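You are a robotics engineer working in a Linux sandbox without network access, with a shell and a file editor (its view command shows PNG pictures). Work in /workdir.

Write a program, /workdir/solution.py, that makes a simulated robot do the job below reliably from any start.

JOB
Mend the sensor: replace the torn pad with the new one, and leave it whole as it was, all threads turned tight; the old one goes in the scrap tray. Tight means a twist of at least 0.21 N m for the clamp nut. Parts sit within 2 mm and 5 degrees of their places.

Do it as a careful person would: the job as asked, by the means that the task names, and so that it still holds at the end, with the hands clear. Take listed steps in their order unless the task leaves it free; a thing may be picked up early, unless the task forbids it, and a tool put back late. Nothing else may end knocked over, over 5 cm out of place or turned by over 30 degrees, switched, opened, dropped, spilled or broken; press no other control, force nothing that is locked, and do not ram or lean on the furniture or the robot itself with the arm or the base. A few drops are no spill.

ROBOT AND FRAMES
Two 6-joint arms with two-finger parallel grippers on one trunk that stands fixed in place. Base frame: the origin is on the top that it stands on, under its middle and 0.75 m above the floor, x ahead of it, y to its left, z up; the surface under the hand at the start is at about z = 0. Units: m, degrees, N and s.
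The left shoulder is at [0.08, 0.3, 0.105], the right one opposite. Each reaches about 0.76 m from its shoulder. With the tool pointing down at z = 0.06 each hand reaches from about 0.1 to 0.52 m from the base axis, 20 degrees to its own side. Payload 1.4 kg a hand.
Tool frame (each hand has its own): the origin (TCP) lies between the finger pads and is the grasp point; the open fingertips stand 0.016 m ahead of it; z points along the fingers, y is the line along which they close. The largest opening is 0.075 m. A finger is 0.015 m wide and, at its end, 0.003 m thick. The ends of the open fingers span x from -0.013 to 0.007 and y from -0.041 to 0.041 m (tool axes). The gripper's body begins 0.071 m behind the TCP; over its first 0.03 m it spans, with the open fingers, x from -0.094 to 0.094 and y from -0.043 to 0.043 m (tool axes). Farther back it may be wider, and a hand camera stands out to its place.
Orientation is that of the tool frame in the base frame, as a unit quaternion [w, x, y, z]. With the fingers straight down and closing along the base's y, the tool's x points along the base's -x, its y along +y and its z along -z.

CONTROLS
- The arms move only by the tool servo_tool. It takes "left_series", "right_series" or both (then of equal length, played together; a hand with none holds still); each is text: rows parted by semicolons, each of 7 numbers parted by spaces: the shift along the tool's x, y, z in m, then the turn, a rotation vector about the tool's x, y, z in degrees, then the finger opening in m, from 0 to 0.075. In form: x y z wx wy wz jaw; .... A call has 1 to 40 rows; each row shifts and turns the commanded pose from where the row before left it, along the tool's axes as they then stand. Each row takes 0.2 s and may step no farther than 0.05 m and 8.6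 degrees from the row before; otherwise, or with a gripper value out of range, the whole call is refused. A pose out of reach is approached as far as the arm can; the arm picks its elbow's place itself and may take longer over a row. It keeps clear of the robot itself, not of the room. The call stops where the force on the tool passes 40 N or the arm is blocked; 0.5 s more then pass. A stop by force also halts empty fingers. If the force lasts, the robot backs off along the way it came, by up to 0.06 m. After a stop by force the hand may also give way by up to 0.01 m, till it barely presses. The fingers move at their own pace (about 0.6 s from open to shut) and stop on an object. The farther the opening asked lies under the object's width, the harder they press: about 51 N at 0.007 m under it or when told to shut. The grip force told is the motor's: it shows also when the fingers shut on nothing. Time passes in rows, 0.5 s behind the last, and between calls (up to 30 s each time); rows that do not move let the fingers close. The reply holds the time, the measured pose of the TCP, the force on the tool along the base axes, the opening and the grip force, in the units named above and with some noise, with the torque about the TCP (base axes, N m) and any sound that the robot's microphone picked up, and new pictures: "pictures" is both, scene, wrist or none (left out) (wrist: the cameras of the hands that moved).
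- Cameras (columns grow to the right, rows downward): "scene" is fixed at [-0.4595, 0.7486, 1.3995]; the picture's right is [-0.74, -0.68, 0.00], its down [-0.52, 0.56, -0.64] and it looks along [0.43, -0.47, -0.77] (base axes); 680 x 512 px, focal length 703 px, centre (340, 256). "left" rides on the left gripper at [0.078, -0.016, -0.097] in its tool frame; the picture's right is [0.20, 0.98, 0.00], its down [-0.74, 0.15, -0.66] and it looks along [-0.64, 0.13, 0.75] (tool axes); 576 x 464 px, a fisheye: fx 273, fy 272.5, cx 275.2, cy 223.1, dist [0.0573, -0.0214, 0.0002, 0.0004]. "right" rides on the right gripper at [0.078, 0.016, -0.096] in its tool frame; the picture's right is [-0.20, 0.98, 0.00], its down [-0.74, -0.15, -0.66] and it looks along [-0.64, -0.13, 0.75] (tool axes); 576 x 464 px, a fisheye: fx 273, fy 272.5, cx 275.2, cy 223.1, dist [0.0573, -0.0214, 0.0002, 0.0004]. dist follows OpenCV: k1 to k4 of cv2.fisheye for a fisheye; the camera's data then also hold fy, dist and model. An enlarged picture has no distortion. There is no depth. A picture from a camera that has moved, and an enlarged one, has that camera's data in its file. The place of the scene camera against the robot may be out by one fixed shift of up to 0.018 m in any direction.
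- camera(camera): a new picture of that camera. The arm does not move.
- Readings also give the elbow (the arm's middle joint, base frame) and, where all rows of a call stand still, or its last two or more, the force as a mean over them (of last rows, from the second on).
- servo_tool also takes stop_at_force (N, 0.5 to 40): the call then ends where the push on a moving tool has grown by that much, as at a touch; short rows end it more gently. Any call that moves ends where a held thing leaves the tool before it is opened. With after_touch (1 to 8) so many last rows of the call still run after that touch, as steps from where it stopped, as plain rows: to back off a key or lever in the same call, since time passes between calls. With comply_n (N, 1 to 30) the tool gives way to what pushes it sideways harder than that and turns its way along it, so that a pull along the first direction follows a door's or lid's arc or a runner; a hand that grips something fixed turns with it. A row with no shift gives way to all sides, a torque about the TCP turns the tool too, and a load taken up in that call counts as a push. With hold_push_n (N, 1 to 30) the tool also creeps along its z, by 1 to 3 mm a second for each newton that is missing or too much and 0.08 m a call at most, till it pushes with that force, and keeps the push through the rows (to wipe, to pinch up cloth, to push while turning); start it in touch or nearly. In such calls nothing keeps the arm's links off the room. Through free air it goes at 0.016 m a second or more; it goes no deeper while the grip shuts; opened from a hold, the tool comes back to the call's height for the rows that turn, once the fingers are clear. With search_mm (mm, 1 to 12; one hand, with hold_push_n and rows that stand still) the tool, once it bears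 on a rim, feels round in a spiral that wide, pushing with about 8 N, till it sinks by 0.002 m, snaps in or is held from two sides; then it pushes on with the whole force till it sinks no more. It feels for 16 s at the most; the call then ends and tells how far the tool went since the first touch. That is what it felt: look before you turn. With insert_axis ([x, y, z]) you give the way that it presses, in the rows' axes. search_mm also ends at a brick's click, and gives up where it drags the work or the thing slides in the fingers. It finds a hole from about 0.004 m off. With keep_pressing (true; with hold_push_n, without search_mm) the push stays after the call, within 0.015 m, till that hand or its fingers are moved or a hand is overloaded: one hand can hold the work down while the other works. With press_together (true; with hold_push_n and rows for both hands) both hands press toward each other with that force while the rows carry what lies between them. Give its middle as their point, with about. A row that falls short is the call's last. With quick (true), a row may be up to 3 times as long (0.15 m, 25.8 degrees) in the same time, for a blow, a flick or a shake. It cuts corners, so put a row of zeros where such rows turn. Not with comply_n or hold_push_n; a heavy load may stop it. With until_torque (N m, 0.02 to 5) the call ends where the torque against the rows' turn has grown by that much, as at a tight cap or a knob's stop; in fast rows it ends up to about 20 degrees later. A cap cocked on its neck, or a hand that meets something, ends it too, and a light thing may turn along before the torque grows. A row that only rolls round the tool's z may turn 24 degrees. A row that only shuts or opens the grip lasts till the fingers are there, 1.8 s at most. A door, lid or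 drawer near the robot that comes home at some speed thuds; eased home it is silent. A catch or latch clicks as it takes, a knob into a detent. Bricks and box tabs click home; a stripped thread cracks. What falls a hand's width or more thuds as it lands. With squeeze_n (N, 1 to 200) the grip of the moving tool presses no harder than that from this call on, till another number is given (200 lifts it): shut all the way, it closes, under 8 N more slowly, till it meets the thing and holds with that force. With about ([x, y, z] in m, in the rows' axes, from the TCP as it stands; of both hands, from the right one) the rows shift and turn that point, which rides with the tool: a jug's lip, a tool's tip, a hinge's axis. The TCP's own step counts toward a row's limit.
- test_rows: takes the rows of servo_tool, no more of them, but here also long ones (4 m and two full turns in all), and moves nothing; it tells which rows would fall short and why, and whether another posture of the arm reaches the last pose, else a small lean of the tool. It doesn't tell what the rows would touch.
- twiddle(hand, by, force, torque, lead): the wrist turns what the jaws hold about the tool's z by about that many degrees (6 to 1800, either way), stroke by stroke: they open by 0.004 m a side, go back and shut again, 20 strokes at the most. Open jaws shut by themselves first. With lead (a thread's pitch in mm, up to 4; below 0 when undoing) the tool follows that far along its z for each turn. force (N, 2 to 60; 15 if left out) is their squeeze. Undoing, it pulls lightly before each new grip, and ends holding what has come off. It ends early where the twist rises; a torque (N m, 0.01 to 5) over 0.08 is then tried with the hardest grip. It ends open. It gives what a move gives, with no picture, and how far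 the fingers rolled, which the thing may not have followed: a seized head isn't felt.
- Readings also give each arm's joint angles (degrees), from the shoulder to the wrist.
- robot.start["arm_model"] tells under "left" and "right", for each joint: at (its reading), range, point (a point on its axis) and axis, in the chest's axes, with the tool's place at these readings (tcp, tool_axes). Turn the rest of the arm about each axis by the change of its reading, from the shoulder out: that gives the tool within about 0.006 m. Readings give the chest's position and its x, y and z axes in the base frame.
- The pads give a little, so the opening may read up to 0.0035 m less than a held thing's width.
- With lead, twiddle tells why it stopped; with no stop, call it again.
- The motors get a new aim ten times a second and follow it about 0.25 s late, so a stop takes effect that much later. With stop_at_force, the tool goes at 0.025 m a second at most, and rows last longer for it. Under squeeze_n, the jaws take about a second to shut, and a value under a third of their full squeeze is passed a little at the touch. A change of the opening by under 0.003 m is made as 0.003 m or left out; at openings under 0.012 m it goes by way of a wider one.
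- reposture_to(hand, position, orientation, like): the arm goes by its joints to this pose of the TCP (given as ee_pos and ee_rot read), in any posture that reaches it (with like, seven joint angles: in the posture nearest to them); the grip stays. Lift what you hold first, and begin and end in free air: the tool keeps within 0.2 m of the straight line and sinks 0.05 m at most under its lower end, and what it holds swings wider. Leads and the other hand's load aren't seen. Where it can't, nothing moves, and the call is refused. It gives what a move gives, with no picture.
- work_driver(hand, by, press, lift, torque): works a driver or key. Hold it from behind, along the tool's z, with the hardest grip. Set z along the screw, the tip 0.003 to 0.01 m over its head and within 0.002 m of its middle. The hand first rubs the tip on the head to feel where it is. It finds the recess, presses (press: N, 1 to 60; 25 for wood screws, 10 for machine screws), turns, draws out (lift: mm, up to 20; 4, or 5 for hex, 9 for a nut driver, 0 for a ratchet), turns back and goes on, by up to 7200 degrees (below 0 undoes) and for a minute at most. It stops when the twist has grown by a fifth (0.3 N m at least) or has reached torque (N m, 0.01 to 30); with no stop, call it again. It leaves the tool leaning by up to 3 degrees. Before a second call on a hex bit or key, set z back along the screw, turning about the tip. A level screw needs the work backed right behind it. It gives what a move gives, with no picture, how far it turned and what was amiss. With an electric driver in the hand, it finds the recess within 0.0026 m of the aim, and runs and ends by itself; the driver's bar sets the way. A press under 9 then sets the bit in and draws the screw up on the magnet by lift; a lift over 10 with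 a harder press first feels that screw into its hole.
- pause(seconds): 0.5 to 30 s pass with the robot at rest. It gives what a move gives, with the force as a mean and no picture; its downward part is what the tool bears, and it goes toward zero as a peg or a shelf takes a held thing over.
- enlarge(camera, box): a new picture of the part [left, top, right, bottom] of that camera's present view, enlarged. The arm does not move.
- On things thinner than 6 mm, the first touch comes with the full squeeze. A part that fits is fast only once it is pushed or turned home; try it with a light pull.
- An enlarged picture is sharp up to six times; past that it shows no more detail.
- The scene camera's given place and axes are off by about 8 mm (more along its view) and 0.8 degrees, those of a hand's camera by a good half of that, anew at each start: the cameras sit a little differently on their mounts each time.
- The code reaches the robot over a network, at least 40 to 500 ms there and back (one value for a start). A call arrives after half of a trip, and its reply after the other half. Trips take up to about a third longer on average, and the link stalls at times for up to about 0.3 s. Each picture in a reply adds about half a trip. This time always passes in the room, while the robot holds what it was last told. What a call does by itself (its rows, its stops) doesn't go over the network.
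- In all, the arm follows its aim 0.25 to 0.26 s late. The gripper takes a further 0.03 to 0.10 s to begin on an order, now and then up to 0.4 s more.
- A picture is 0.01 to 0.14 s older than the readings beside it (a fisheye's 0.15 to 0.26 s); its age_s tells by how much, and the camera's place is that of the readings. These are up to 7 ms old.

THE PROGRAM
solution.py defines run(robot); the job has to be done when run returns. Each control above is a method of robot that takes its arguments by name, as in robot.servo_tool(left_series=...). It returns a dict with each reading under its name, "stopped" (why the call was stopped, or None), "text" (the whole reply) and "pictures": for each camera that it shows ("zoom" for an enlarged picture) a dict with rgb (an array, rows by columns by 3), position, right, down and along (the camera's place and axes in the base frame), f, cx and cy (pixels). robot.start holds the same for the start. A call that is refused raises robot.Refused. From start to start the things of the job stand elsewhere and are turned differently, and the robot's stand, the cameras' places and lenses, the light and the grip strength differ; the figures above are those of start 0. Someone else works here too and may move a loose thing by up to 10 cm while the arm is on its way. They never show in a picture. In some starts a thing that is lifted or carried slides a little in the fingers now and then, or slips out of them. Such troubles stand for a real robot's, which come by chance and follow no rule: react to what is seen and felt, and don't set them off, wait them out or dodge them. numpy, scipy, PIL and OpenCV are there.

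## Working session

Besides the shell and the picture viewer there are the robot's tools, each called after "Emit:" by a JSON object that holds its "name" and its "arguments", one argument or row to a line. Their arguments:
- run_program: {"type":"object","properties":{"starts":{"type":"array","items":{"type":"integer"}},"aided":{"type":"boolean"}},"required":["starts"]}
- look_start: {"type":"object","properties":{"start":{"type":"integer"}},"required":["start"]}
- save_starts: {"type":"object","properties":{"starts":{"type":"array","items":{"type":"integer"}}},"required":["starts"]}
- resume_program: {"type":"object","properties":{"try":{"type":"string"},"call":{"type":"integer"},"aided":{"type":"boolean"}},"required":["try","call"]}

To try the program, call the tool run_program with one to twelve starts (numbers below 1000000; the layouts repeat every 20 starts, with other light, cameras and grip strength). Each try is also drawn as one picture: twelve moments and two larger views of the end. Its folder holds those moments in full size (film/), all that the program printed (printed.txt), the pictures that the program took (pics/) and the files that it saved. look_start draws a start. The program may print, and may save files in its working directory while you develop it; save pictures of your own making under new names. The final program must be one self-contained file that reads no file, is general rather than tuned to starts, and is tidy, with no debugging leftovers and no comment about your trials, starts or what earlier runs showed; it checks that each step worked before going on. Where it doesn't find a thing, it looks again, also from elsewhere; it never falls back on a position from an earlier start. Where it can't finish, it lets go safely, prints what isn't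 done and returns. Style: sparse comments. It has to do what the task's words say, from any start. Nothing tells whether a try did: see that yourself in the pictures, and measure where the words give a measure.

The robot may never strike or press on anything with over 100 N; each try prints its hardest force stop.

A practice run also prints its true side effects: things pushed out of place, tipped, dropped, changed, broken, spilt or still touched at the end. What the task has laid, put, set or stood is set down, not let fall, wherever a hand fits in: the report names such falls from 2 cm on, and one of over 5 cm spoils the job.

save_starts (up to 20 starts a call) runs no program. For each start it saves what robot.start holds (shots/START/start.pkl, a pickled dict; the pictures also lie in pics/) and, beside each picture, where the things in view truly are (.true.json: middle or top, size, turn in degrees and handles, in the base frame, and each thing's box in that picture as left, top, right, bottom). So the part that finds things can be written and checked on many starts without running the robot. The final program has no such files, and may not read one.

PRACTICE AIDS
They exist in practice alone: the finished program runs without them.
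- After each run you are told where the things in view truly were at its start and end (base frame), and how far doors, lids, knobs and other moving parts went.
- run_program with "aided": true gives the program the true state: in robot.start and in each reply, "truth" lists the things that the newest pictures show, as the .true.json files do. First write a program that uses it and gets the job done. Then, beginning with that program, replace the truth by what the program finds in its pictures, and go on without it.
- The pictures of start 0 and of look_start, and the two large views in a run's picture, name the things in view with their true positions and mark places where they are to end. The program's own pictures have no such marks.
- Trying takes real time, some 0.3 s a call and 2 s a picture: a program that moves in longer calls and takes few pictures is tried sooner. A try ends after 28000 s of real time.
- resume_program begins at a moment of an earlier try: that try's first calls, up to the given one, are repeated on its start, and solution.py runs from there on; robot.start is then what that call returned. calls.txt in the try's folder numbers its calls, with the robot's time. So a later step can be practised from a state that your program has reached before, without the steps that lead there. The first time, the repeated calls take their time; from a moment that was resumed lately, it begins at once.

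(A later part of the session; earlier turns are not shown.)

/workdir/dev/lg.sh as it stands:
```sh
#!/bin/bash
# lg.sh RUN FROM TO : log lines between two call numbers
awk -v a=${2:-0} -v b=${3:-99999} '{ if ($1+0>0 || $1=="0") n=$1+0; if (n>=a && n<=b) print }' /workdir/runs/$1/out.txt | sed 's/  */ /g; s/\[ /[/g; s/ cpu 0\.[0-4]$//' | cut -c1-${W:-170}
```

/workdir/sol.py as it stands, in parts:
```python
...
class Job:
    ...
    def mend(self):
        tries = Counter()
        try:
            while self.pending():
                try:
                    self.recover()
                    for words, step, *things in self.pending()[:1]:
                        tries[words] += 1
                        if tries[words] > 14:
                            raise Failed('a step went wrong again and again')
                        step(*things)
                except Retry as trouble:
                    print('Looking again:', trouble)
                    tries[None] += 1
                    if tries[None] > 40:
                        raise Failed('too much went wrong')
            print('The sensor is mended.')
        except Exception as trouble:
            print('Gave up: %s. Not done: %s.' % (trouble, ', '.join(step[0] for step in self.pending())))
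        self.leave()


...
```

```bash
cd /workdir; for r in runs/025_*; do echo "== $r"; grep -E "===|TRUTH|Looking|Gave|mended|Error|While" $r/out.txt | grep -v "slipped out" | sed "s/  */ /g; s/('touch sensor', \[[^]]*\], 0),* *//; s/^ *\([0-9]*\) [0-9.]* /\1 /; s/Looking again/LA/; s/clamp //g" | cut -c1-90 | uniq -c | sed 's/^ *1 //' | tr '\n' ';'; echo; done; W=175 dev/lg.sh 025_start52 1000 1100 | grep -E "TWIST|stroke" | tail -10 | sed 's/at \[.*\] lag/lag/'
```

```text
== runs/025_start0
278 === DROP frame [56.8 48.6 84.2 y16.9 t0.2];283 TRUTH [('frame', [0.161, 0.144, 0.013], 21)];LA: the right hand met something;362 === DROP torn pad [-42.2 -42.5 84.3 y-5.8 t0.6];367 TRUTH [('torn pad', [0.24, -0.027, 0.016], 147)];Gave up: the torn pad is nowhere to be seen. Not done: put the torn pad in the tray, fit t;
== runs/025_start41
252 === DROP frame [19.1 -3.7 84.4 y3.9 t0.6];257 TRUTH [('frame', [0.261, 0.059, 0.069], 0)];281 === DROP frame [58.5 -3.8 84.7 y10.6 t0.9];285 TRUTH [('frame', [0.258, 0.101, 0.047], 35)];LA: the right arm was stopped: stopped in row 5 (right hand): the force on the tool passed;      3 LA: the right arm was stopped: stopped in row 4 (right hand): the force on the tool passed;LA: the right arm was stopped: stopped in row 3 (right hand): the force on the tool passed;LA: the right arm was stopped: stopped in row 4 (right hand): the force on the tool passed;LA: the right arm was stopped: stopped in row 3 (right hand): the force on the tool passed;      2 LA: the right arm was stopped: stopped in row 4 (right hand): the force on the tool passed;      2 LA: the left arm was stopped: stopped in row 4 (left hand): the force on the tool passed i;LA: the left arm was stopped: stopped in row 3 (left hand): the force on the tool passed i;Gave up: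 a step went wrong again and again. Not done: take off the frame, put the torn pad;
== runs/025_start43
251 === DROP frame [63.5 21.0 84.0 y15.3 t0.1];256 TRUTH [('frame', [0.261, 0.173, 0.013], 21)];315 === DROP torn pad [-64.5 -0.9 84.3 y-10.9 t0.5];320 TRUTH [('torn pad', [0.295, -0.034, 0.017], 110)];Gave up: the torn pad is nowhere to be seen. Not done: put the torn pad in the tray, fit t;
== runs/025_start44
264 === DROP frame [29.0 9.7 84.4 y12.7 t0.4];269 TRUTH [('frame', [0.211, 0.195, 0.06], 15)];294 === DROP frame [77.5 -2.3 93.1 y39.7 t12.5];299 TRUTH [('frame', [0.285, 0.248, 0.013], 21)];364 === DROP torn pad [-70.9 -29.4 84.1 y-7.9 t0.1];369 TRUTH [('torn pad', [0.275, 0.02, 0.009], 180)];Gave up: the torn pad is nowhere to be seen. Not done: put the torn pad in the tray, fit t;
== runs/025_start46
246 === DROP frame [-48.2 -25.9 84.8 y-9.2 t0.8];251 TRUTH [('frame', [0.346, -0.185, 0.012], 163)];317 === DROP torn pad [-64.2 -54.4 84.1 y-36.3 t0.2];322 TRUTH [('torn pad', [0.318, -0.174, 0.024], 0)];341 === DROP torn pad [-68.5 -59.7 84.6 y-40.3 t1.2];345 TRUTH [('torn pad', [0.322, -0.179, 0.023], 29)];407 === DROP new pad [97.1 45.0 84.1 y1.9 t0.2];412 TRUTH [('pad', [0.321, -0.022, 0.037], 108)];Gave up: the new pad is nowhere to be seen. Not done: fit the new pad, fit the frame, tigh;
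== runs/025_start52
350 === DROP frame [-76.9 19.3 84.0 y-19.4 t0.2];355 TRUTH [('frame', [0.228, -0.143, 0.013], 8)];414 === DROP torn pad [-88.5 -0.0 84.1 y-14.0 t0.2];420 TRUTH [('torn pad', [0.214, -0.16, 0.009], 0)];469 === DROP new pad [13.4 -14.0 84.4 y-175.2 t0.8];474 TRUTH [('pad', [0.17, -0.022, 0.057], 0)];535 === DROP frame [-50.7 16.7 84.3 y-11.3 t0.3];540 TRUTH [('frame', [0.183, -0.091, 0.047], 38)];580 === DROP frame [-30.1 4.3 107.8 y-2.7 t21.7];585 TRUTH [('frame', [0.173, -0.068, 0.06], 16)];1034 === RETRY TWIST;1059 === RETRY TWIST;The sensor is mended.;
== runs/025_start55
262 === DROP frame [-80.9 30.4 84.7 y-23.2 t0.7];267 TRUTH [('frame', [0.239, -0.102, 0.029], 25)];334 === DROP torn pad [-58.9 4.9 84.0 y-11.3 t0.1];339 TRUTH [('torn pad', [0.275, -0.108, 0.009], 180)];Gave up: the torn pad is nowhere to be seen. Not done: put the torn pad in the tray, fit t;
== runs/025_start9
264 === DROP frame [-3.9 -14.3 84.4 y-1.5 t0.6];268 TRUTH [('frame', [0.28, -0.078, 0.004], 0)];293 === DROP torn pad [-62.3 -72.1 84.1 y-12.8 t0.2];298 TRUTH [('torn pad', [0.228, -0.116, 0.021], 12)];350 === DROP new pad [98.7 38.4 84.3 y-82.7 t0.7];355 TRUTH [('pad', [0.228, 0.101, 0.017], 110)];Gave up: the new pad is nowhere to be seen. Not done: fit the new pad, fit the frame, tigh;
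1034 1494.5 === RETRY TWIST
1035 1495.4 stroke right clamp nut- 108 -> eng 6.00 lag [-0.2 0. 0.2 0. 0.2 -1.8] w 26.9 F [-1.3 -4.7 0.4] M [0.1 -0.02 0.24]
1036 1496.4 stroke right clamp nut- 106 -> eng 6.00 lag [-0.3 -0. 0.1 0.2 0.2 -2.4] w 26.9 F [-2. -4.3 0. ] M [0.21 -0.07 0.32]
1037 1497.4 stroke right clamp nut- 104 -> eng 6.00 lag [-0.6 0.1 -0.1 0.4 -0.1 -2.6] w 26.9 F [-2. -4.3 -0.6] M [-0.01 -0.02 0.37]
1038 1498.4 stroke right clamp nut- 102 -> eng 6.00 lag [-0.3 0.1 -0.1 0.1 -0.1 -2.7] w 26.9 F [-1.3 -1.9 0.6] M [-0.14 -0.09 0.31]
1059 1538.1 === RETRY TWIST
1060 1539.1 stroke left clamp nut+ 28 -> eng 6.00 lag [-0.3 1.2 -1.2 0.1 -0.3 -2. ] w 26.2 F [-1. -0.7 3.2] M [0.34 -0.14 0.14]
1061 1540.1 stroke left clamp nut+ 26 -> eng 6.00 lag [0.6 1.3 -1.3 0. -0.1 -2.8] w 26.2 F [-0.1 4.1 2.2] M [0.07 0.07 0.34]
1062 1541.1 stroke left clamp nut+ 24 -> eng 6.00 lag [0.4 1.5 -1.3 0.2 -0.4 -3.3] w 26.0 F [-1.8 3.1 2.4] M [0.21 -0.1 0.44]
1063 1542.0 stroke left clamp nut+ 22 -> eng 6.00 lag [0.6 1.6 -1.4 0.2 -0. -3.8] w 26.2 F [0.8 0.6 3.8] M [0.13 0.1 0.53]
```

```bash
cd /workdir; ls; wc -l src/*.py; cat dev/build.sh; cat solution.py | head -30; ls runs | tail -8
```

```text
__pycache__
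dev
pics
runs
shots
sol.py
solution.py
src
src_v1
src_v2
src_v3
src_v4
src_v5
start0
  104 src/10_geometry.py
  234 src/20_vision.py
   69 src/30_models.py
  169 src/35_search.py
  292 src/40_hand.py
  289 src/50_things.py
  674 src/60_job.py
 1831 total
#!/bin/bash
cat /workdir/src/[0-9]*.py > /workdir/sol.py
import sys
sys.path[:0]=['/workdir/dev','/workdir']
import harness, drops2
def run(robot): harness.go(robot,drops2.run)
025_start0
025_start41
025_start43
025_start44
025_start46
025_start52
025_start55
025_start9
```

```bash
cd /workdir; cat src/10_geometry.py src/20_vision.py
```

```text
"""Replace the torn gel pad of the touch sensor.

The hand cameras are matched against edge models of the parts; the same matches calibrate
the arms. Lengths are in metres, except the dimensions of prisms and outlines (mm).
"""
from collections import Counter, deque
from functools import lru_cache
from itertools import product

import cv2
import numpy as np
from scipy.ndimage import gaussian_filter1d
from scipy.optimize import least_squares
from scipy.spatial import cKDTree
from scipy.spatial.transform import Rotation

MM = 1e-3
DEG = np.pi / 180


class Failed(Exception):
    """A step cannot be carried out."""


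class Retry(Exception):
    """A step went wrong in a way that looking again can mend."""


# ---------------------------------------------------------------- poses

def pose(p=(0, 0, 0), R=None, yaw=0.0):
    T = np.eye(4)
    c, s = np.cos(yaw * DEG), np.sin(yaw * DEG)
    T[:3, :3] = [[c, -s, 0], [s, c, 0], [0, 0, 1]] if R is None else R
    T[:3, 3] = p
    return T


def inv(T):
    return pose(-T[:3, :3].T @ T[:3, 3], T[:3, :3].T)


def apply(T, P):
    return np.asarray(P) @ T[:3, :3].T + T[:3, 3]


def twist(x):
    return pose(x[:3], cv2.Rodrigues(np.array(x[3:], float))[0])


def untwist(T):
    return np.r_[T[:3, 3], Rotation.from_matrix(T[:3, :3]).as_rotvec()]


def difference(A, B):
    """Shift and turn from B to A, in the outer frame's axes."""
    return np.r_[A[:3, 3] - B[:3, 3], untwist(A @ inv(B))[3:]]


def gap_between(A, B):
    """One length for how much two poses differ."""
    return np.linalg.norm(difference(A, B) * [1, 1, 0.5, 0.07, 0.07, 0.07])


def displaced(T, x):
    return pose(T[:3, 3] + x[:3], twist(x)[:3, :3] @ T[:3, :3])


def lifted(T, dz):
    return pose((0, 0, dz)) @ T


def pitched(angle):
    return twist([0, 0, 0, 0, angle * DEG, 0])


def yaw_of(T):
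    return np.arctan2(T[1, 0] - T[0, 1], T[0, 0] + T[1, 1]) / DEG


def tilt_of(T):
    return np.arccos(np.clip(T[2, 2], -1.0, 1.0)) / DEG


def wrap(angle, period=360.0):
    return (angle + period / 2) % period - period / 2


def unit(v):
    return v / (np.linalg.norm(v, axis=-1, keepdims=True) + 1e-12)


DOWN = pose(R=np.diag([-1.0, 1.0, -1.0]))


def downward(p, yaw):
    """Tool pose with the fingers down and the camera on the side opposite to yaw."""
    return pose(p, yaw=yaw) @ DOWN


def heading(T):
    return yaw_of(T @ DOWN)


# ---------------------------------------------------------------- pictures and edge matching

ANY, BLUE, NOT_BLUE, DARK, LIGHT = range(5)


class Picture:
    def __init__(self, data):
        self.rgb = np.asarray(data['rgb'], np.float32)
        self.size = np.array(self.rgb.shape[1::-1])
        self.f = np.array([data['f'], data.get('fy', data['f'])])
        self.c = np.array([data['cx'], data['cy']]) - 0.5
        self.poly = [*data['dist'][::-1], 1] if data.get('model') == 'fisheye' else None
        axes = np.array([data['right'], data['down'], data['along']]).T
        self.given = pose(data['position'], Rotation.from_matrix(axes).as_matrix())
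        self.pose = self.given
        self.blocked = np.zeros(self.rgb.shape[:2], np.uint8)

    def project(self, P):
        if self.poly is None:
            return P[..., :2] / np.maximum(P[..., 2:], 1e-4) * self.f + self.c
        r = np.linalg.norm(P[..., :2], axis=-1, keepdims=True) + 1e-12
        a = np.arctan2(r, P[..., 2:])
        return P[..., :2] / r * a * np.polyval(self.poly, a * a) * self.f + self.c

    def sample(self, uv):
        grid = uv.astype(np.float32).reshape(uv.shape[0], -1, 2)
        out = cv2.remap(self.rgb, grid, None, cv2.INTER_LINEAR, borderMode=cv2.BORDER_REPLICATE)
        return out.reshape(*uv.shape[:-1], 3)

    def sees(self, P):
        uv = self.project(P)
        inside = ((uv > 3) & (uv < self.size - 4)).all(-1)
        inside &= P[..., 2] > 0.42 * np.linalg.norm(P, axis=-1)
        ij = np.clip(uv, 0, self.size - 1).astype(int)
        return inside & (self.blocked[ij[..., 1], ij[..., 0]] == 0)

    def block(self, P, margin=3):
        """Mask the convex hull of points given in the camera's frame."""
        uv = np.clip(self.project(P[P[:, 2] > 0.005]), -5000, 5000)
        hull = cv2.convexHull(uv.round().astype(np.int32))
        cv2.fillConvexPoly(self.blocked, hull, 1)
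        cv2.polylines(self.blocked, [hull], True, 1, 2 * margin)


class Prism:
    """Upright prism whose outline is a rounded rectangle."""

    def __init__(self, length, width, radius, bottom, top, at=(0, 0)):
        self.half = np.array([length, width]) * MM / 2
        self.radius, self.bottom, self.top = radius * MM, bottom * MM, top * MM
        self.at = np.array(at) * MM

    def outline(self, step):
        points, normals, core = [], [], self.half - self.radius
        for k, corner in enumerate([(1, 1), (-1, 1), (-1, -1), (1, -1)]):
            n = max(int(self.radius * np.pi / 2 / step), 0 if core.max() > 1e-6 else 4)
            a = (k + (np.arange(n) + 0.5) / max(n, 1)) * np.pi / 2
            arc = np.c_[np.cos(a), np.sin(a)]
            out = np.round([np.cos((k + 1) * np.pi / 2), np.sin((k + 1) * np.pi / 2)])
            along = np.array([-out[1], out[0]]) * core
            n = int(2 * np.linalg.norm(along) / step)
            side = np.outer((np.arange(n) + 0.5) / max(n, 1) * 2 - 1, along)
            points += [core * corner + self.radius * arc, out * self.half + side]
            normals += [arc, np.tile(out, (n, 1))]
        return np.vstack(points) + self.at, np.vstack(normals)

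    def distance(self, xy):
        q = abs(xy - self.at) - self.half + self.radius
        return np.linalg.norm(np.maximum(q, 0), axis=-1) + np.minimum(q.max(-1), 0) - self.radius

    def hides(self, P, eye, grow):
        d = eye - P
        t = (np.array([self.bottom, self.top]) - P[:, 2:]) / np.where(abs(d[:, 2:]) < 1e-9, 1e-9, d[:, 2:])
        t = np.clip(np.sort(t, 1), 0, 1)
        steps = t[:, :1] + (t[:, 1:] - t[:, :1]) * np.linspace(0, 1, 12)
        gap = self.distance(P[:, None, :2] + steps[..., None] * d[:, None, :2]).min(1)
        return (t[:, 1] > t[:, 0] + 1e-4) & (gap < grow)

    def corners(self):
        xy = self.outline(4 * MM)[0]
        return np.vstack([np.c_[xy, np.full(len(xy), z)] for z in (self.bottom, self.top)])


def disc(diameter, bottom, top, at=(0, 0)):
    return Prism(diameter, diameter, diameter / 2, bottom, top, at)


class Rim:
    """Edge of a prism: its 'top', the 'far' or 'near' half of that, its 'foot', or the 'face' that is in view.

    kind tells how the inside of the outline differs from the outside.
    """

    def __init__(self, prism, part, kind, weight=1.0, step=2.0):
        self.prism, self.part, self.kind, self.weight = prism, part, kind, weight
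        self.xy, self.out = prism.outline(step * MM)

    def samples(self, eye):
        near = ((eye[:2] - self.xy) * self.out).sum(1) > 0
        grazing = 0.15 * np.linalg.norm(eye[:2] - self.prism.at)
        above, below = eye[2] > self.prism.top + grazing, eye[2] < self.prism.bottom - grazing
        keep = {'top': near | above, 'foot': near | below, 'far': ~near, 'near': near,
                'face': np.full(len(near), above or below)}[self.part]
        low = self.part == 'foot' or self.part == 'face' and below
        z = np.full(keep.sum(), self.prism.bottom if low else self.prism.top)
        out = np.c_[self.out[keep], 0 * z]
        return np.c_[self.xy[keep], z], np.cross([0, 0, 1], out), out


class Flank:
    """The two upright outlines of a cylinder."""

    def __init__(self, prism, kind, weight=1.0, step=1.5):
        self.prism, self.kind, self.weight = prism, kind, weight
        self.z = np.arange(prism.bottom + MM, prism.top - 0.5 * MM, step * MM)

    def samples(self, eye):
        toward = eye[:2] - self.prism.at
        c = min(self.prism.radius / (np.linalg.norm(toward) + 1e-9), 1.0)
        z = self.z if c < 0.7 else self.z[:0]
        a = np.arctan2(toward[1], toward[0]) + np.repeat([-1, 1], len(z)) * np.arccos(c)
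        out = np.c_[np.cos(a), np.sin(a), 0 * a]
        P = np.c_[self.prism.at + self.prism.radius * out[:, :2], np.tile(z, 2)]
        return P, np.tile([0.0, 0.0, 1.0], (len(P), 1)), out


class Line:
    """Polyline with a fixed outward direction."""
    prism = None

    def __init__(self, corners, out, kind, weight=1.0, step=1.0):
        corners = np.array(corners, float)
        s = np.r_[0, np.cumsum(np.linalg.norm(np.diff(corners, axis=0), axis=1))]
        t = np.arange(0, s[-1], step)
        P = np.array([np.interp(t, s, c) for c in corners.T]).T * MM
        self.data = (P[1:] + P[:-1]) / 2, unit(np.diff(P, axis=0)), np.tile(out, (len(P) - 1, 1))
        self.kind, self.weight = kind, weight

    def samples(self, eye):
        return self.data


class Model:
    def __init__(self, edges, solids=()):
        self.edges, self.solids = list(edges), list(solids)

    def __add__(self, other):
        return Model(self.edges + other.edges, self.solids + other.solids)

    def samples(self, eye):
        """Rows of point, tangent, outward direction, kind, weight and edge number."""
        rows = []
        for i, edge in enumerate(self.edges):
            P, tangent, out = edge.samples(eye)
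            keep = np.ones(len(P), bool)
            for solid in self.solids:
                if solid is not edge.prism and len(P) and solid.top > min(P[:, 2].min(), eye[2]) + 0.2 * MM:
                    keep &= ~solid.hides(P, eye, 0.4 * MM)
            rows.append(np.c_[P, tangent, out, np.tile([edge.kind, edge.weight, i], (len(P), 1))][keep])
        return np.vstack(rows)

    def visible(self, picture, T):
        rows = self.samples(inv(T)[:3, 3])
        return rows[picture.sees(apply(T, rows[:, :3]))]


def edge_candidates(picture, rows, T, reach):
    """Offsets and strengths of the three best edges across each projected sample."""
    P = rows[:, :3]
    uv = picture.project(apply(T, P))
    t = unit(picture.project(apply(T, P + 1e-4 * rows[:, 3:6])) - uv)
    n = np.c_[t[:, 1], -t[:, 0]]
    outward = picture.project(apply(T, P + 1e-4 * rows[:, 6:9])) - uv
    n *= np.where((outward * n).sum(1, keepdims=True) < 0, -1, 1)
    s = np.arange(-reach - 4, reach + 4.01, 0.5)
    grid = s[:, None, None] * n[:, None, None] + np.arange(-2, 3)[:, None] * t[:, None, None]
    profile = picture.sample(uv[:, None, None] + grid).mean(2)
    slope = 2 * gaussian_filter1d(profile, 1.6, axis=1, order=1, mode='nearest')
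    light, blue = slope @ [0.3, 0.55, 0.15], (slope[..., 2] - slope[..., 0]) / 2
    size = np.hypot(light, blue)
    kind = rows[:, 9:10]
    r = np.select([kind == BLUE, kind == NOT_BLUE, kind == DARK, kind == LIGHT],
                  [np.minimum(size, -3 * blue), np.minimum(size, 3 * blue), light, -light], size)
    r = r / np.sqrt(gaussian_filter1d(profile.mean(-1), 3, axis=1) / 100 + 0.1)
    before, mid, after = r[:, 6:-8], r[:, 7:-7], r[:, 8:-6]
    peak = np.where((mid > before) & (mid >= after) & (mid > np.clip(2 * np.median(abs(r)), 0.9, 1.5)), mid, 0)
    best = np.arange(len(r))[:, None], np.argsort(-peak, 1)[:, :3]
    bend = np.minimum(before[best] - 2 * mid[best] + after[best], -1e-6)
    return uv, n, s[7:-7][best[1]] + 0.25 * (before - after)[best] / bend * (peak[best] > 0), peak[best]


class Match:
    """A model fitted to a picture. T is its pose in the camera's frame."""

    def __init__(self, picture, model, T, spread, reaches=(12, 6, 3, 2)):
        self.picture, self.model = picture, model
        self.T, self.quality, self.count = T, 0.0, 0
        self.rows, self.good = np.zeros((0, 12)), np.zeros(0, bool)
        prior = np.diag(np.array(spread, float) ** -2)
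        for reach in reaches:
            rows = model.visible(picture, self.T)
            if len(rows) < 12:
                self.quality = 0.0
                return
            uv, n, offset, strength = edge_candidates(picture, rows, self.T, reach)
            merit = strength / (strength.max(1, keepdims=True) + 1e-6) * np.minimum(strength / 6, 1)
            P, each = rows[:, :3], np.arange(len(rows))
            for scale in np.maximum(reach * np.array([1, 0.7, 0.5, 0.35, 0.25]), 0.6):
                at = picture.project(apply(self.T, P))
                shift = np.array([((picture.project(apply(self.T, P + d)) - at) * n).sum(1)
                                  for d in np.eye(3) * 1e-5]).T / 1e-5
                J = np.c_[shift, np.cross(P, shift)]
                miss = offset - ((at - uv) * n).sum(1, keepdims=True)
                likely = merit / (1 + (miss / scale) ** 2) ** 2
                pick = each, likely.argmax(1)
                w = likely[pick] * rows[:, 10] / (2 * scale) ** 2
                H = J.T @ (J * w[:, None]) + prior
                pull = J.T @ (w * miss[pick]) - prior @ untwist(inv(T) @ self.T)
                self.T = self.T @ twist(np.linalg.solve(H, pull))
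            self.rows = rows
            self.good = (abs(miss[pick]) < max(1.2, reach / 3)) & (strength[pick] > 0)
            self.quality = np.average(self.good, weights=rows[:, 10])
            self.count = int(self.good.sum())

    @property
    def score(self):
        """The quality, discounted where few edges are in view."""
        return self.quality * self.rows[:, 10].sum() / (self.rows[:, 10].sum() + 20)


def spread(across, up, tilt, turn):
    return [across * MM, across * MM, up * MM, tilt * DEG, tilt * DEG, turn * DEG]
```

```bash
cd /workdir; cat src/30_models.py src/35_search.py
```

```text
# ---------------------------------------------------------------- shapes (mm)

STUD_X, THREAD_TURNS, THREAD_PITCH = 46.0, 6.0, 1.0
POCKET_FLOOR, BODY_TOP, FRAME_TOP, THREAD_TOP, STUD_TOP = 43.0, 47.5, 55.5, 61.5, 64.5
FRAME_HEIGHT, NUT_BOSS, NUT_HEIGHT, PAD_HEIGHT, TRAY_FLOOR = 8.0, 4.6, 15.0, 18.0, 4.0
DOTS, DOT_PITCH, DOT_RADIUS = np.array([9, 7]), np.array([4.0, 3.688]), 0.6
TIP = 16.0

PLATE = Prism(159.7, 109.7, 2, 0, 14)
BODY = Prism(119.9, 47.9, 1.5, 16.6, 46.7)


@lru_cache
def frame_model(z=0.0, weight=1.0, holes=True):
    slab = Prism(119.9, 53.9, 3, z, z + FRAME_HEIGHT - 0.5)
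    edges = [Rim(slab, 'far', BLUE, weight), Rim(slab, 'foot', BLUE, weight)]
    edges.append(Rim(Prism(119.4, 53.4, 3, z, z + FRAME_HEIGHT - 0.2), 'near', BLUE, weight / 2))
    edges.append(Rim(Prism(41.6, 31.4, 0, z, z + FRAME_HEIGHT), 'near', NOT_BLUE, weight))
    if holes:
        edges += [Rim(disc(7.4, z, z + FRAME_HEIGHT, (x, 0)), 'top', ANY, step=1) for x in (-STUD_X, STUD_X)]
    return Model(edges, [slab])


@lru_cache
def nut_model(z=0.0, x=0.0):
    knob, boss = disc(27.35, z + NUT_BOSS, z + NUT_HEIGHT, (x, 0)), disc(14.9, z - 0.3, z + NUT_BOSS, (x, 0))
    edges = [Rim(disc(6.4, z - 0.3, z + NUT_HEIGHT, (x, 0)), 'face', ANY, step=1), Rim(boss, 'foot', ANY, 0.5, 1.5)]
    edges += [Rim(knob, part, ANY, 0.5, 1.5) for part in ('top', 'foot', 'face')]
    edges += [Flank(knob, ANY, 0.5), Flank(disc(16, z, z + NUT_BOSS, (x, 0)), ANY, 0.5, 1)]
    return Model(edges, [knob, boss])


@lru_cache
def stud_model(z, x):
    shank = disc(6, z, STUD_TOP - 1.5, (x, 0))
    return Model([Flank(shank, ANY, step=1), Rim(disc(4, z, STUD_TOP, (x, 0)), 'top', ANY, step=0.7)], [shank])


@lru_cache
def base_model(bare):
    edges = [Rim(PLATE, 'far', DARK, step=3), Rim(Prism(157, 107.3, 2, 0, 15.2), 'near', LIGHT, 0.5, 3)]
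    edges += [Rim(disc(6.3, 15, 16.4, (x, y)), 'top', ANY, step=1) for x in (-68, 68) for y in (-42, 42)]
    edges.append(Rim(BODY, 'foot', DARK, 0.5))
    if bare:
        edges.append(Rim(BODY, 'far', DARK))
    return Model(edges, [BODY])


# A finger's outline as the hand camera sees it: x, distance from its gripping face, z.
FINGER_FRONT = [(7, 2.6, 14.8), (7, 3.3, 13), (7, 3.9, 10.2), (7, 4.5, 7.2), (7, 5.3, 2.2), (7, 6.35, -3),
                (7, 7.25, -8), (7, 8.2, -12.8), (7, 9.95, -17.2), (7, 13.1, -25.2), (7, 16.2, -32.5)]
FINGER_BACK = [(5.9, 0.2, 15.6), (4.3, 0.2, 16), (-3.1, 0.2, 16), (-6.3, 0.2, 14), (-8.6, 0.2, 11.1),
               (-13.5, 0.15, 5.4), (-18.3, 0.3, 0), (-23.1, 0.6, -5.4), (-27.8, 0.95, -10.9)]
FINGER_HULL = FINGER_FRONT + FINGER_BACK + [(7, 0, 16), (7, 24, -50), (7, 24, -72), (7, 0, -72), (-40, 0, -25),
                                            (-55, 0, -43), (-75, 0, -66), (-75, 24, -72)]
GRIPPER_HULL = [(x, y, z) for x in (-94, 8) for y in (-60, 60) for z in (-60, -140)]
WRIST = np.array([(x, y, z) for y in np.linspace(-43, 43, 5)
                  for x, z in [(-135, -120), (-115, -95)] + [(x, -71) for x in np.linspace(-94, 94, 9)]]) * MM


def on_finger(points, side, width):
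    return np.array(points, float) * [1, side, 1] + [0, side * width / MM / 2, 0]


def finger_model(width):
    return Model(Line(on_finger(outline, side, width), (0, side * out, 0), DARK)
                 for side in (-1, 1) for outline, out in ((FINGER_FRONT, 1), (FINGER_BACK, -1)))


# ---------------------------------------------------------------- finding the parts

CELL = 1.5 * MM


class Plan:
    """A picture laid out on a level plane, as if seen from straight above."""

    def __init__(self, picture, height):
        self.height, self.eye = height, picture.pose[:3, 3]
        self.xy = self.eye[:2] + np.moveaxis(np.mgrid[-200:200, -200:200], 0, -1) * CELL
        P = apply(inv(picture.pose), np.dstack([self.xy, np.full(self.xy.shape[:2], height)]))
        self.rgb, self.seen = picture.sample(picture.project(P)), picture.sees(P)
        self.rgb *= 128 / np.median(self.rgb[self.seen], 0) if self.seen.any() else 1

    def tint(self, channel, against):
        return (self.rgb[..., channel] - self.rgb[..., against]) / (self.rgb.sum(-1) + 30)

    def blue(self):
        return (self.tint(2, 0) - 0.1) / 0.15

    def red(self):
        return (self.tint(0, 1) - 0.1) / 0.15

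    def dark(self):
        return (65 - self.rgb.mean(-1)) / 25

    def edges(self):
        shade = cv2.GaussianBlur(np.log(self.rgb.mean(-1) + 20), (0, 0), 0.6)
        return np.hypot(*np.gradient(shade)) / 0.06

    @staticmethod
    def stamp(yaw, size):
        """Coordinates, in a turned thing's own frame, of the cells around it."""
        n = int(size / CELL)
        return np.moveaxis(np.mgrid[-n:n + 1, -n:n + 1], 0, -1) * CELL @ pose(yaw=yaw)[:2, :2]

    def peaks(self, feature, template, yaws, hidden=0.0):
        """Scores and poses of the best places for a template that tells where the feature is and is not."""
        feature = np.where(self.seen, np.clip(feature, 0, 1), hidden).astype(np.float32)
        scores = []
        for yaw in yaws:
            on, off = template(self.stamp(yaw, 0.105))
            scores.append(cv2.filter2D(feature, -1, on / on.sum() - off / off.sum(), borderType=cv2.BORDER_CONSTANT))
        best, turn = np.max(scores, 0), np.argmax(scores, 0)
        return [(best[i, j], pose((*self.xy[i, j], self.height), yaw=yaws[turn[i, j]]))
                for i, j in np.argwhere((best == cv2.dilate(best, np.ones((21, 21)))) & (best > 0.3))]

    def outlines(self, model, turns, middle, centre, radius):
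        """Scores and poses of the best places for a model's edges within a circle, for each tile and turn.

        The model's point middle lies on the plane. Directions are compared as doubled angles.
        Views from the side are left out, since any straight edges pass for them.
        """
        dx, dy = np.gradient(cv2.GaussianBlur(np.log(self.rgb + 20), (0, 0), 0.5), axis=(0, 1))
        grain = ((dx + 1j * dy) ** 2).mean(-1)
        grain = (grain * self.seen / (abs(grain) + 0.03 ** 2)).astype(np.complex64)
        grain, found = np.dstack([grain.real, grain.imag]), []
        usable = self.seen & (np.linalg.norm(self.xy - centre, axis=-1) < radius)
        for i, j in np.ndindex(12, 12):
            tile = np.s_[20 + 30 * i:50 + 30 * i, 20 + 30 * j:50 + 30 * j]
            for turn in turns if usable[tile].any() else ():
                T = pose((*self.xy[tile][15, 15], self.height)) @ turn @ pose(-middle)
                if abs(T[:3, 2] @ unit(T[:3, 3] - self.eye)) < 0.4:
                    continue
                stencil = self.stencil(model, T, self.xy[tile][15, 15])
                score = cv2.matchTemplate(grain[30 * i:70 + 30 * i, 30 * j:70 + 30 * j], stencil, cv2.TM_CCORR) * usable[tile]
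                at = np.unravel_index(score.argmax(), score.shape)
                found.append((score[at], pose((*(np.array(at) - 15) * CELL, 0)) @ T))
        return found

    def stencil(self, model, T, centre):
        rows = model.samples(apply(inv(T), self.eye))
        rays = apply(T, rows[:, :3] + np.array([0, 1e-4])[:, None, None] * rows[:, 3:6]) - self.eye
        at, ahead = (self.eye[:2] + rays[..., :2] * (self.height - self.eye[2]) / rays[..., 2:] - centre) / CELL + 20
        along, cells = unit(ahead - at) @ [1, 1j], np.clip(at, 0, 39.99)
        stencil = np.zeros((41, 41), np.complex64)
        for corner in np.ndindex(2, 2):
            share = abs(cells % 1 + corner - 1).prod(1)
            np.add.at(stencil, tuple((cells.astype(int) + corner).T), -along ** 2 * share * rows[:, 10])
        return np.dstack([stencil.real, stencil.imag]) / np.sqrt(abs(stencil).sum() * (abs(stencil) ** 2).sum() ** 0.5 * 8)

    def bare(self):
        """Cells that show nothing but the table."""
        coloured = np.maximum(abs(self.tint(2, 0)), abs(self.tint(0, 1))) > 0.05
        busy = (coloured | (self.edges() > 1) | (self.rgb.mean(-1) < 65)).astype(np.float32)
        return self.seen & (cv2.blur(busy, (3, 3)) < 0.3)


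def on_plane(picture, uv, height):
    """Where pixels of an enlarged picture lie on a level plane."""
    rays = np.c_[(uv - picture.c) / picture.f, np.ones(len(uv))] @ picture.pose[:3, :3].T
    eye = picture.pose[:3, 3]
    return eye[:2] + rays[:, :2] * (height - eye[2]) / np.minimum(rays[:, 2:], -0.2)


def dark_dots(picture, radius):
    """Centres of the spots that are darker than all of a ring around them."""
    shade = cv2.GaussianBlur(np.log(picture.rgb.mean(-1) + 15), (0, 0), max(radius * 0.5, 0.7))
    ring = np.zeros((41, 41), np.uint8)
    cv2.circle(ring, (20, 20), int(np.clip(2.2 * radius + 0.5, 3, 20)), 1)
    pit = cv2.filter2D(shade, -1, ring / ring.sum()) - shade
    found = (pit == cv2.dilate(pit, np.ones((2 * int(1.5 * radius) + 3,) * 2))) & (picture.blocked == 0)
    found &= cv2.erode(shade, ring) - shade > np.maximum(0.45 * pit, 0.05)
    v, u = np.array(np.nonzero(found[1:-1, 1:-1])) + 1
    du, dv = ((a - b) / (2 * (a + b - 2 * pit[v, u]) - 1e-9)
              for a, b in ((pit[v, u - 1], pit[v, u + 1]), (pit[v - 1, u], pit[v + 1, u])))
    return np.c_[u + du, v + dv]


def lattices(xy):
    """Groups of points on a square grid, each as {(column, row): index}."""
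    tree, taken = cKDTree(xy), set()
    for seed in range(len(xy)):
        steps = xy[tree.query(xy[seed], 5)[1][1:]] - xy[seed]
        across = steps[np.argmax(np.linalg.det([[steps[0], s] for s in unit(steps)]))]
        basis = np.array([steps[0], across])
        if seed in taken or not 0.5 < np.linalg.det(basis) / np.prod(DOT_PITCH * MM) < 1.8:
            continue
        if abs(np.prod(unit(basis), 0).sum()) > 0.45:
            continue
        grid, queue = {(0, 0): seed}, [((0, 0), basis)]
        for at, basis in queue:
            for axis, way in ((0, 1), (0, -1), (1, 1), (1, -1)):
                cell = (at[0] + way * (axis == 0), at[1] + way * (axis == 1))
                miss, i = tree.query(xy[grid[at]] + way * basis[axis])
                if cell not in grid and miss < 0.8 * MM and i not in grid.values():
                    grid[cell], local = i, basis.copy()
                    local[axis] = (basis[axis] + way * (xy[i] - xy[grid[at]])) / 2
                    queue.append((cell, local))
        if len(grid) >= 24:
            taken.update(grid.values())
            counts = [Counter(cell[axis] for cell in grid) for axis in (0, 1)]
            yield {cell: i for cell, i in grid.items() if min(counts[0][cell[0]], counts[1][cell[1]]) > 2}


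def fit_dots(picture, ij, uv):
    """The pose of a pad from the pixels of its dots. A grip may have squeezed it along either side."""
    P = np.c_[(ij - (DOTS - 1) / 2) * DOT_PITCH, np.zeros(len(ij))] * MM
    _, turns, shifts, _ = cv2.solvePnPGeneric(P, (uv - picture.c) / picture.f, np.eye(3), None, flags=cv2.SOLVEPNP_IPPE)
    T = max((twist(np.r_[t.ravel(), r.ravel()]) for r, t in zip(turns, shifts)), key=lambda T: (picture.pose @ T)[2, 2])

    def misfit(x):
        scale = np.minimum([1 - x[6], 1 + x[6], 1], 1)
        return np.r_[(picture.project(apply(T @ twist(x[:6]), P * scale)) - uv).ravel(), 10 * x[6]]
    x = least_squares(misfit, np.zeros(7), loss='cauchy', f_scale=0.5, x_scale=[MM] * 3 + [DEG] * 3 + [0.01]).x
    return T @ twist(x[:6]) @ pose((0, 0, -PAD_HEIGHT * MM))


def pads_in(picture, height, near=None):
    """Poses, in the camera's frame, of the pads whose dots show.

    A grid that is partly hidden counts only if near, an expected pose, tells which part it is.
    """
    depth = (height - picture.pose[2, 3]) / min(picture.pose[2, 2], -0.5)
    uv = dark_dots(picture, DOT_RADIUS * MM * picture.f[0] / depth)
    found = []
    for grid in lattices(on_plane(picture, uv, height)) if len(uv) >= 24 else ():
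        cells, options = np.array(list(grid)), []
        for ij in (cells, cells[:, ::-1] * [1, -1]):
            spare = DOTS - 1 - np.ptp(ij, axis=0)
            if spare.min() >= 0 and (near is not None or not spare.any()):
                T = fit_dots(picture, ij - ij.min(0), uv[list(grid.values())])
                options += [T @ pose((*-DOT_PITCH * MM * hidden, 0)) for hidden in np.ndindex(*spare + 1)]
        if options:
            found.append(min(options, key=lambda T: 0 if near is None else np.linalg.norm((T - near)[:3, 3])))
    return found
```

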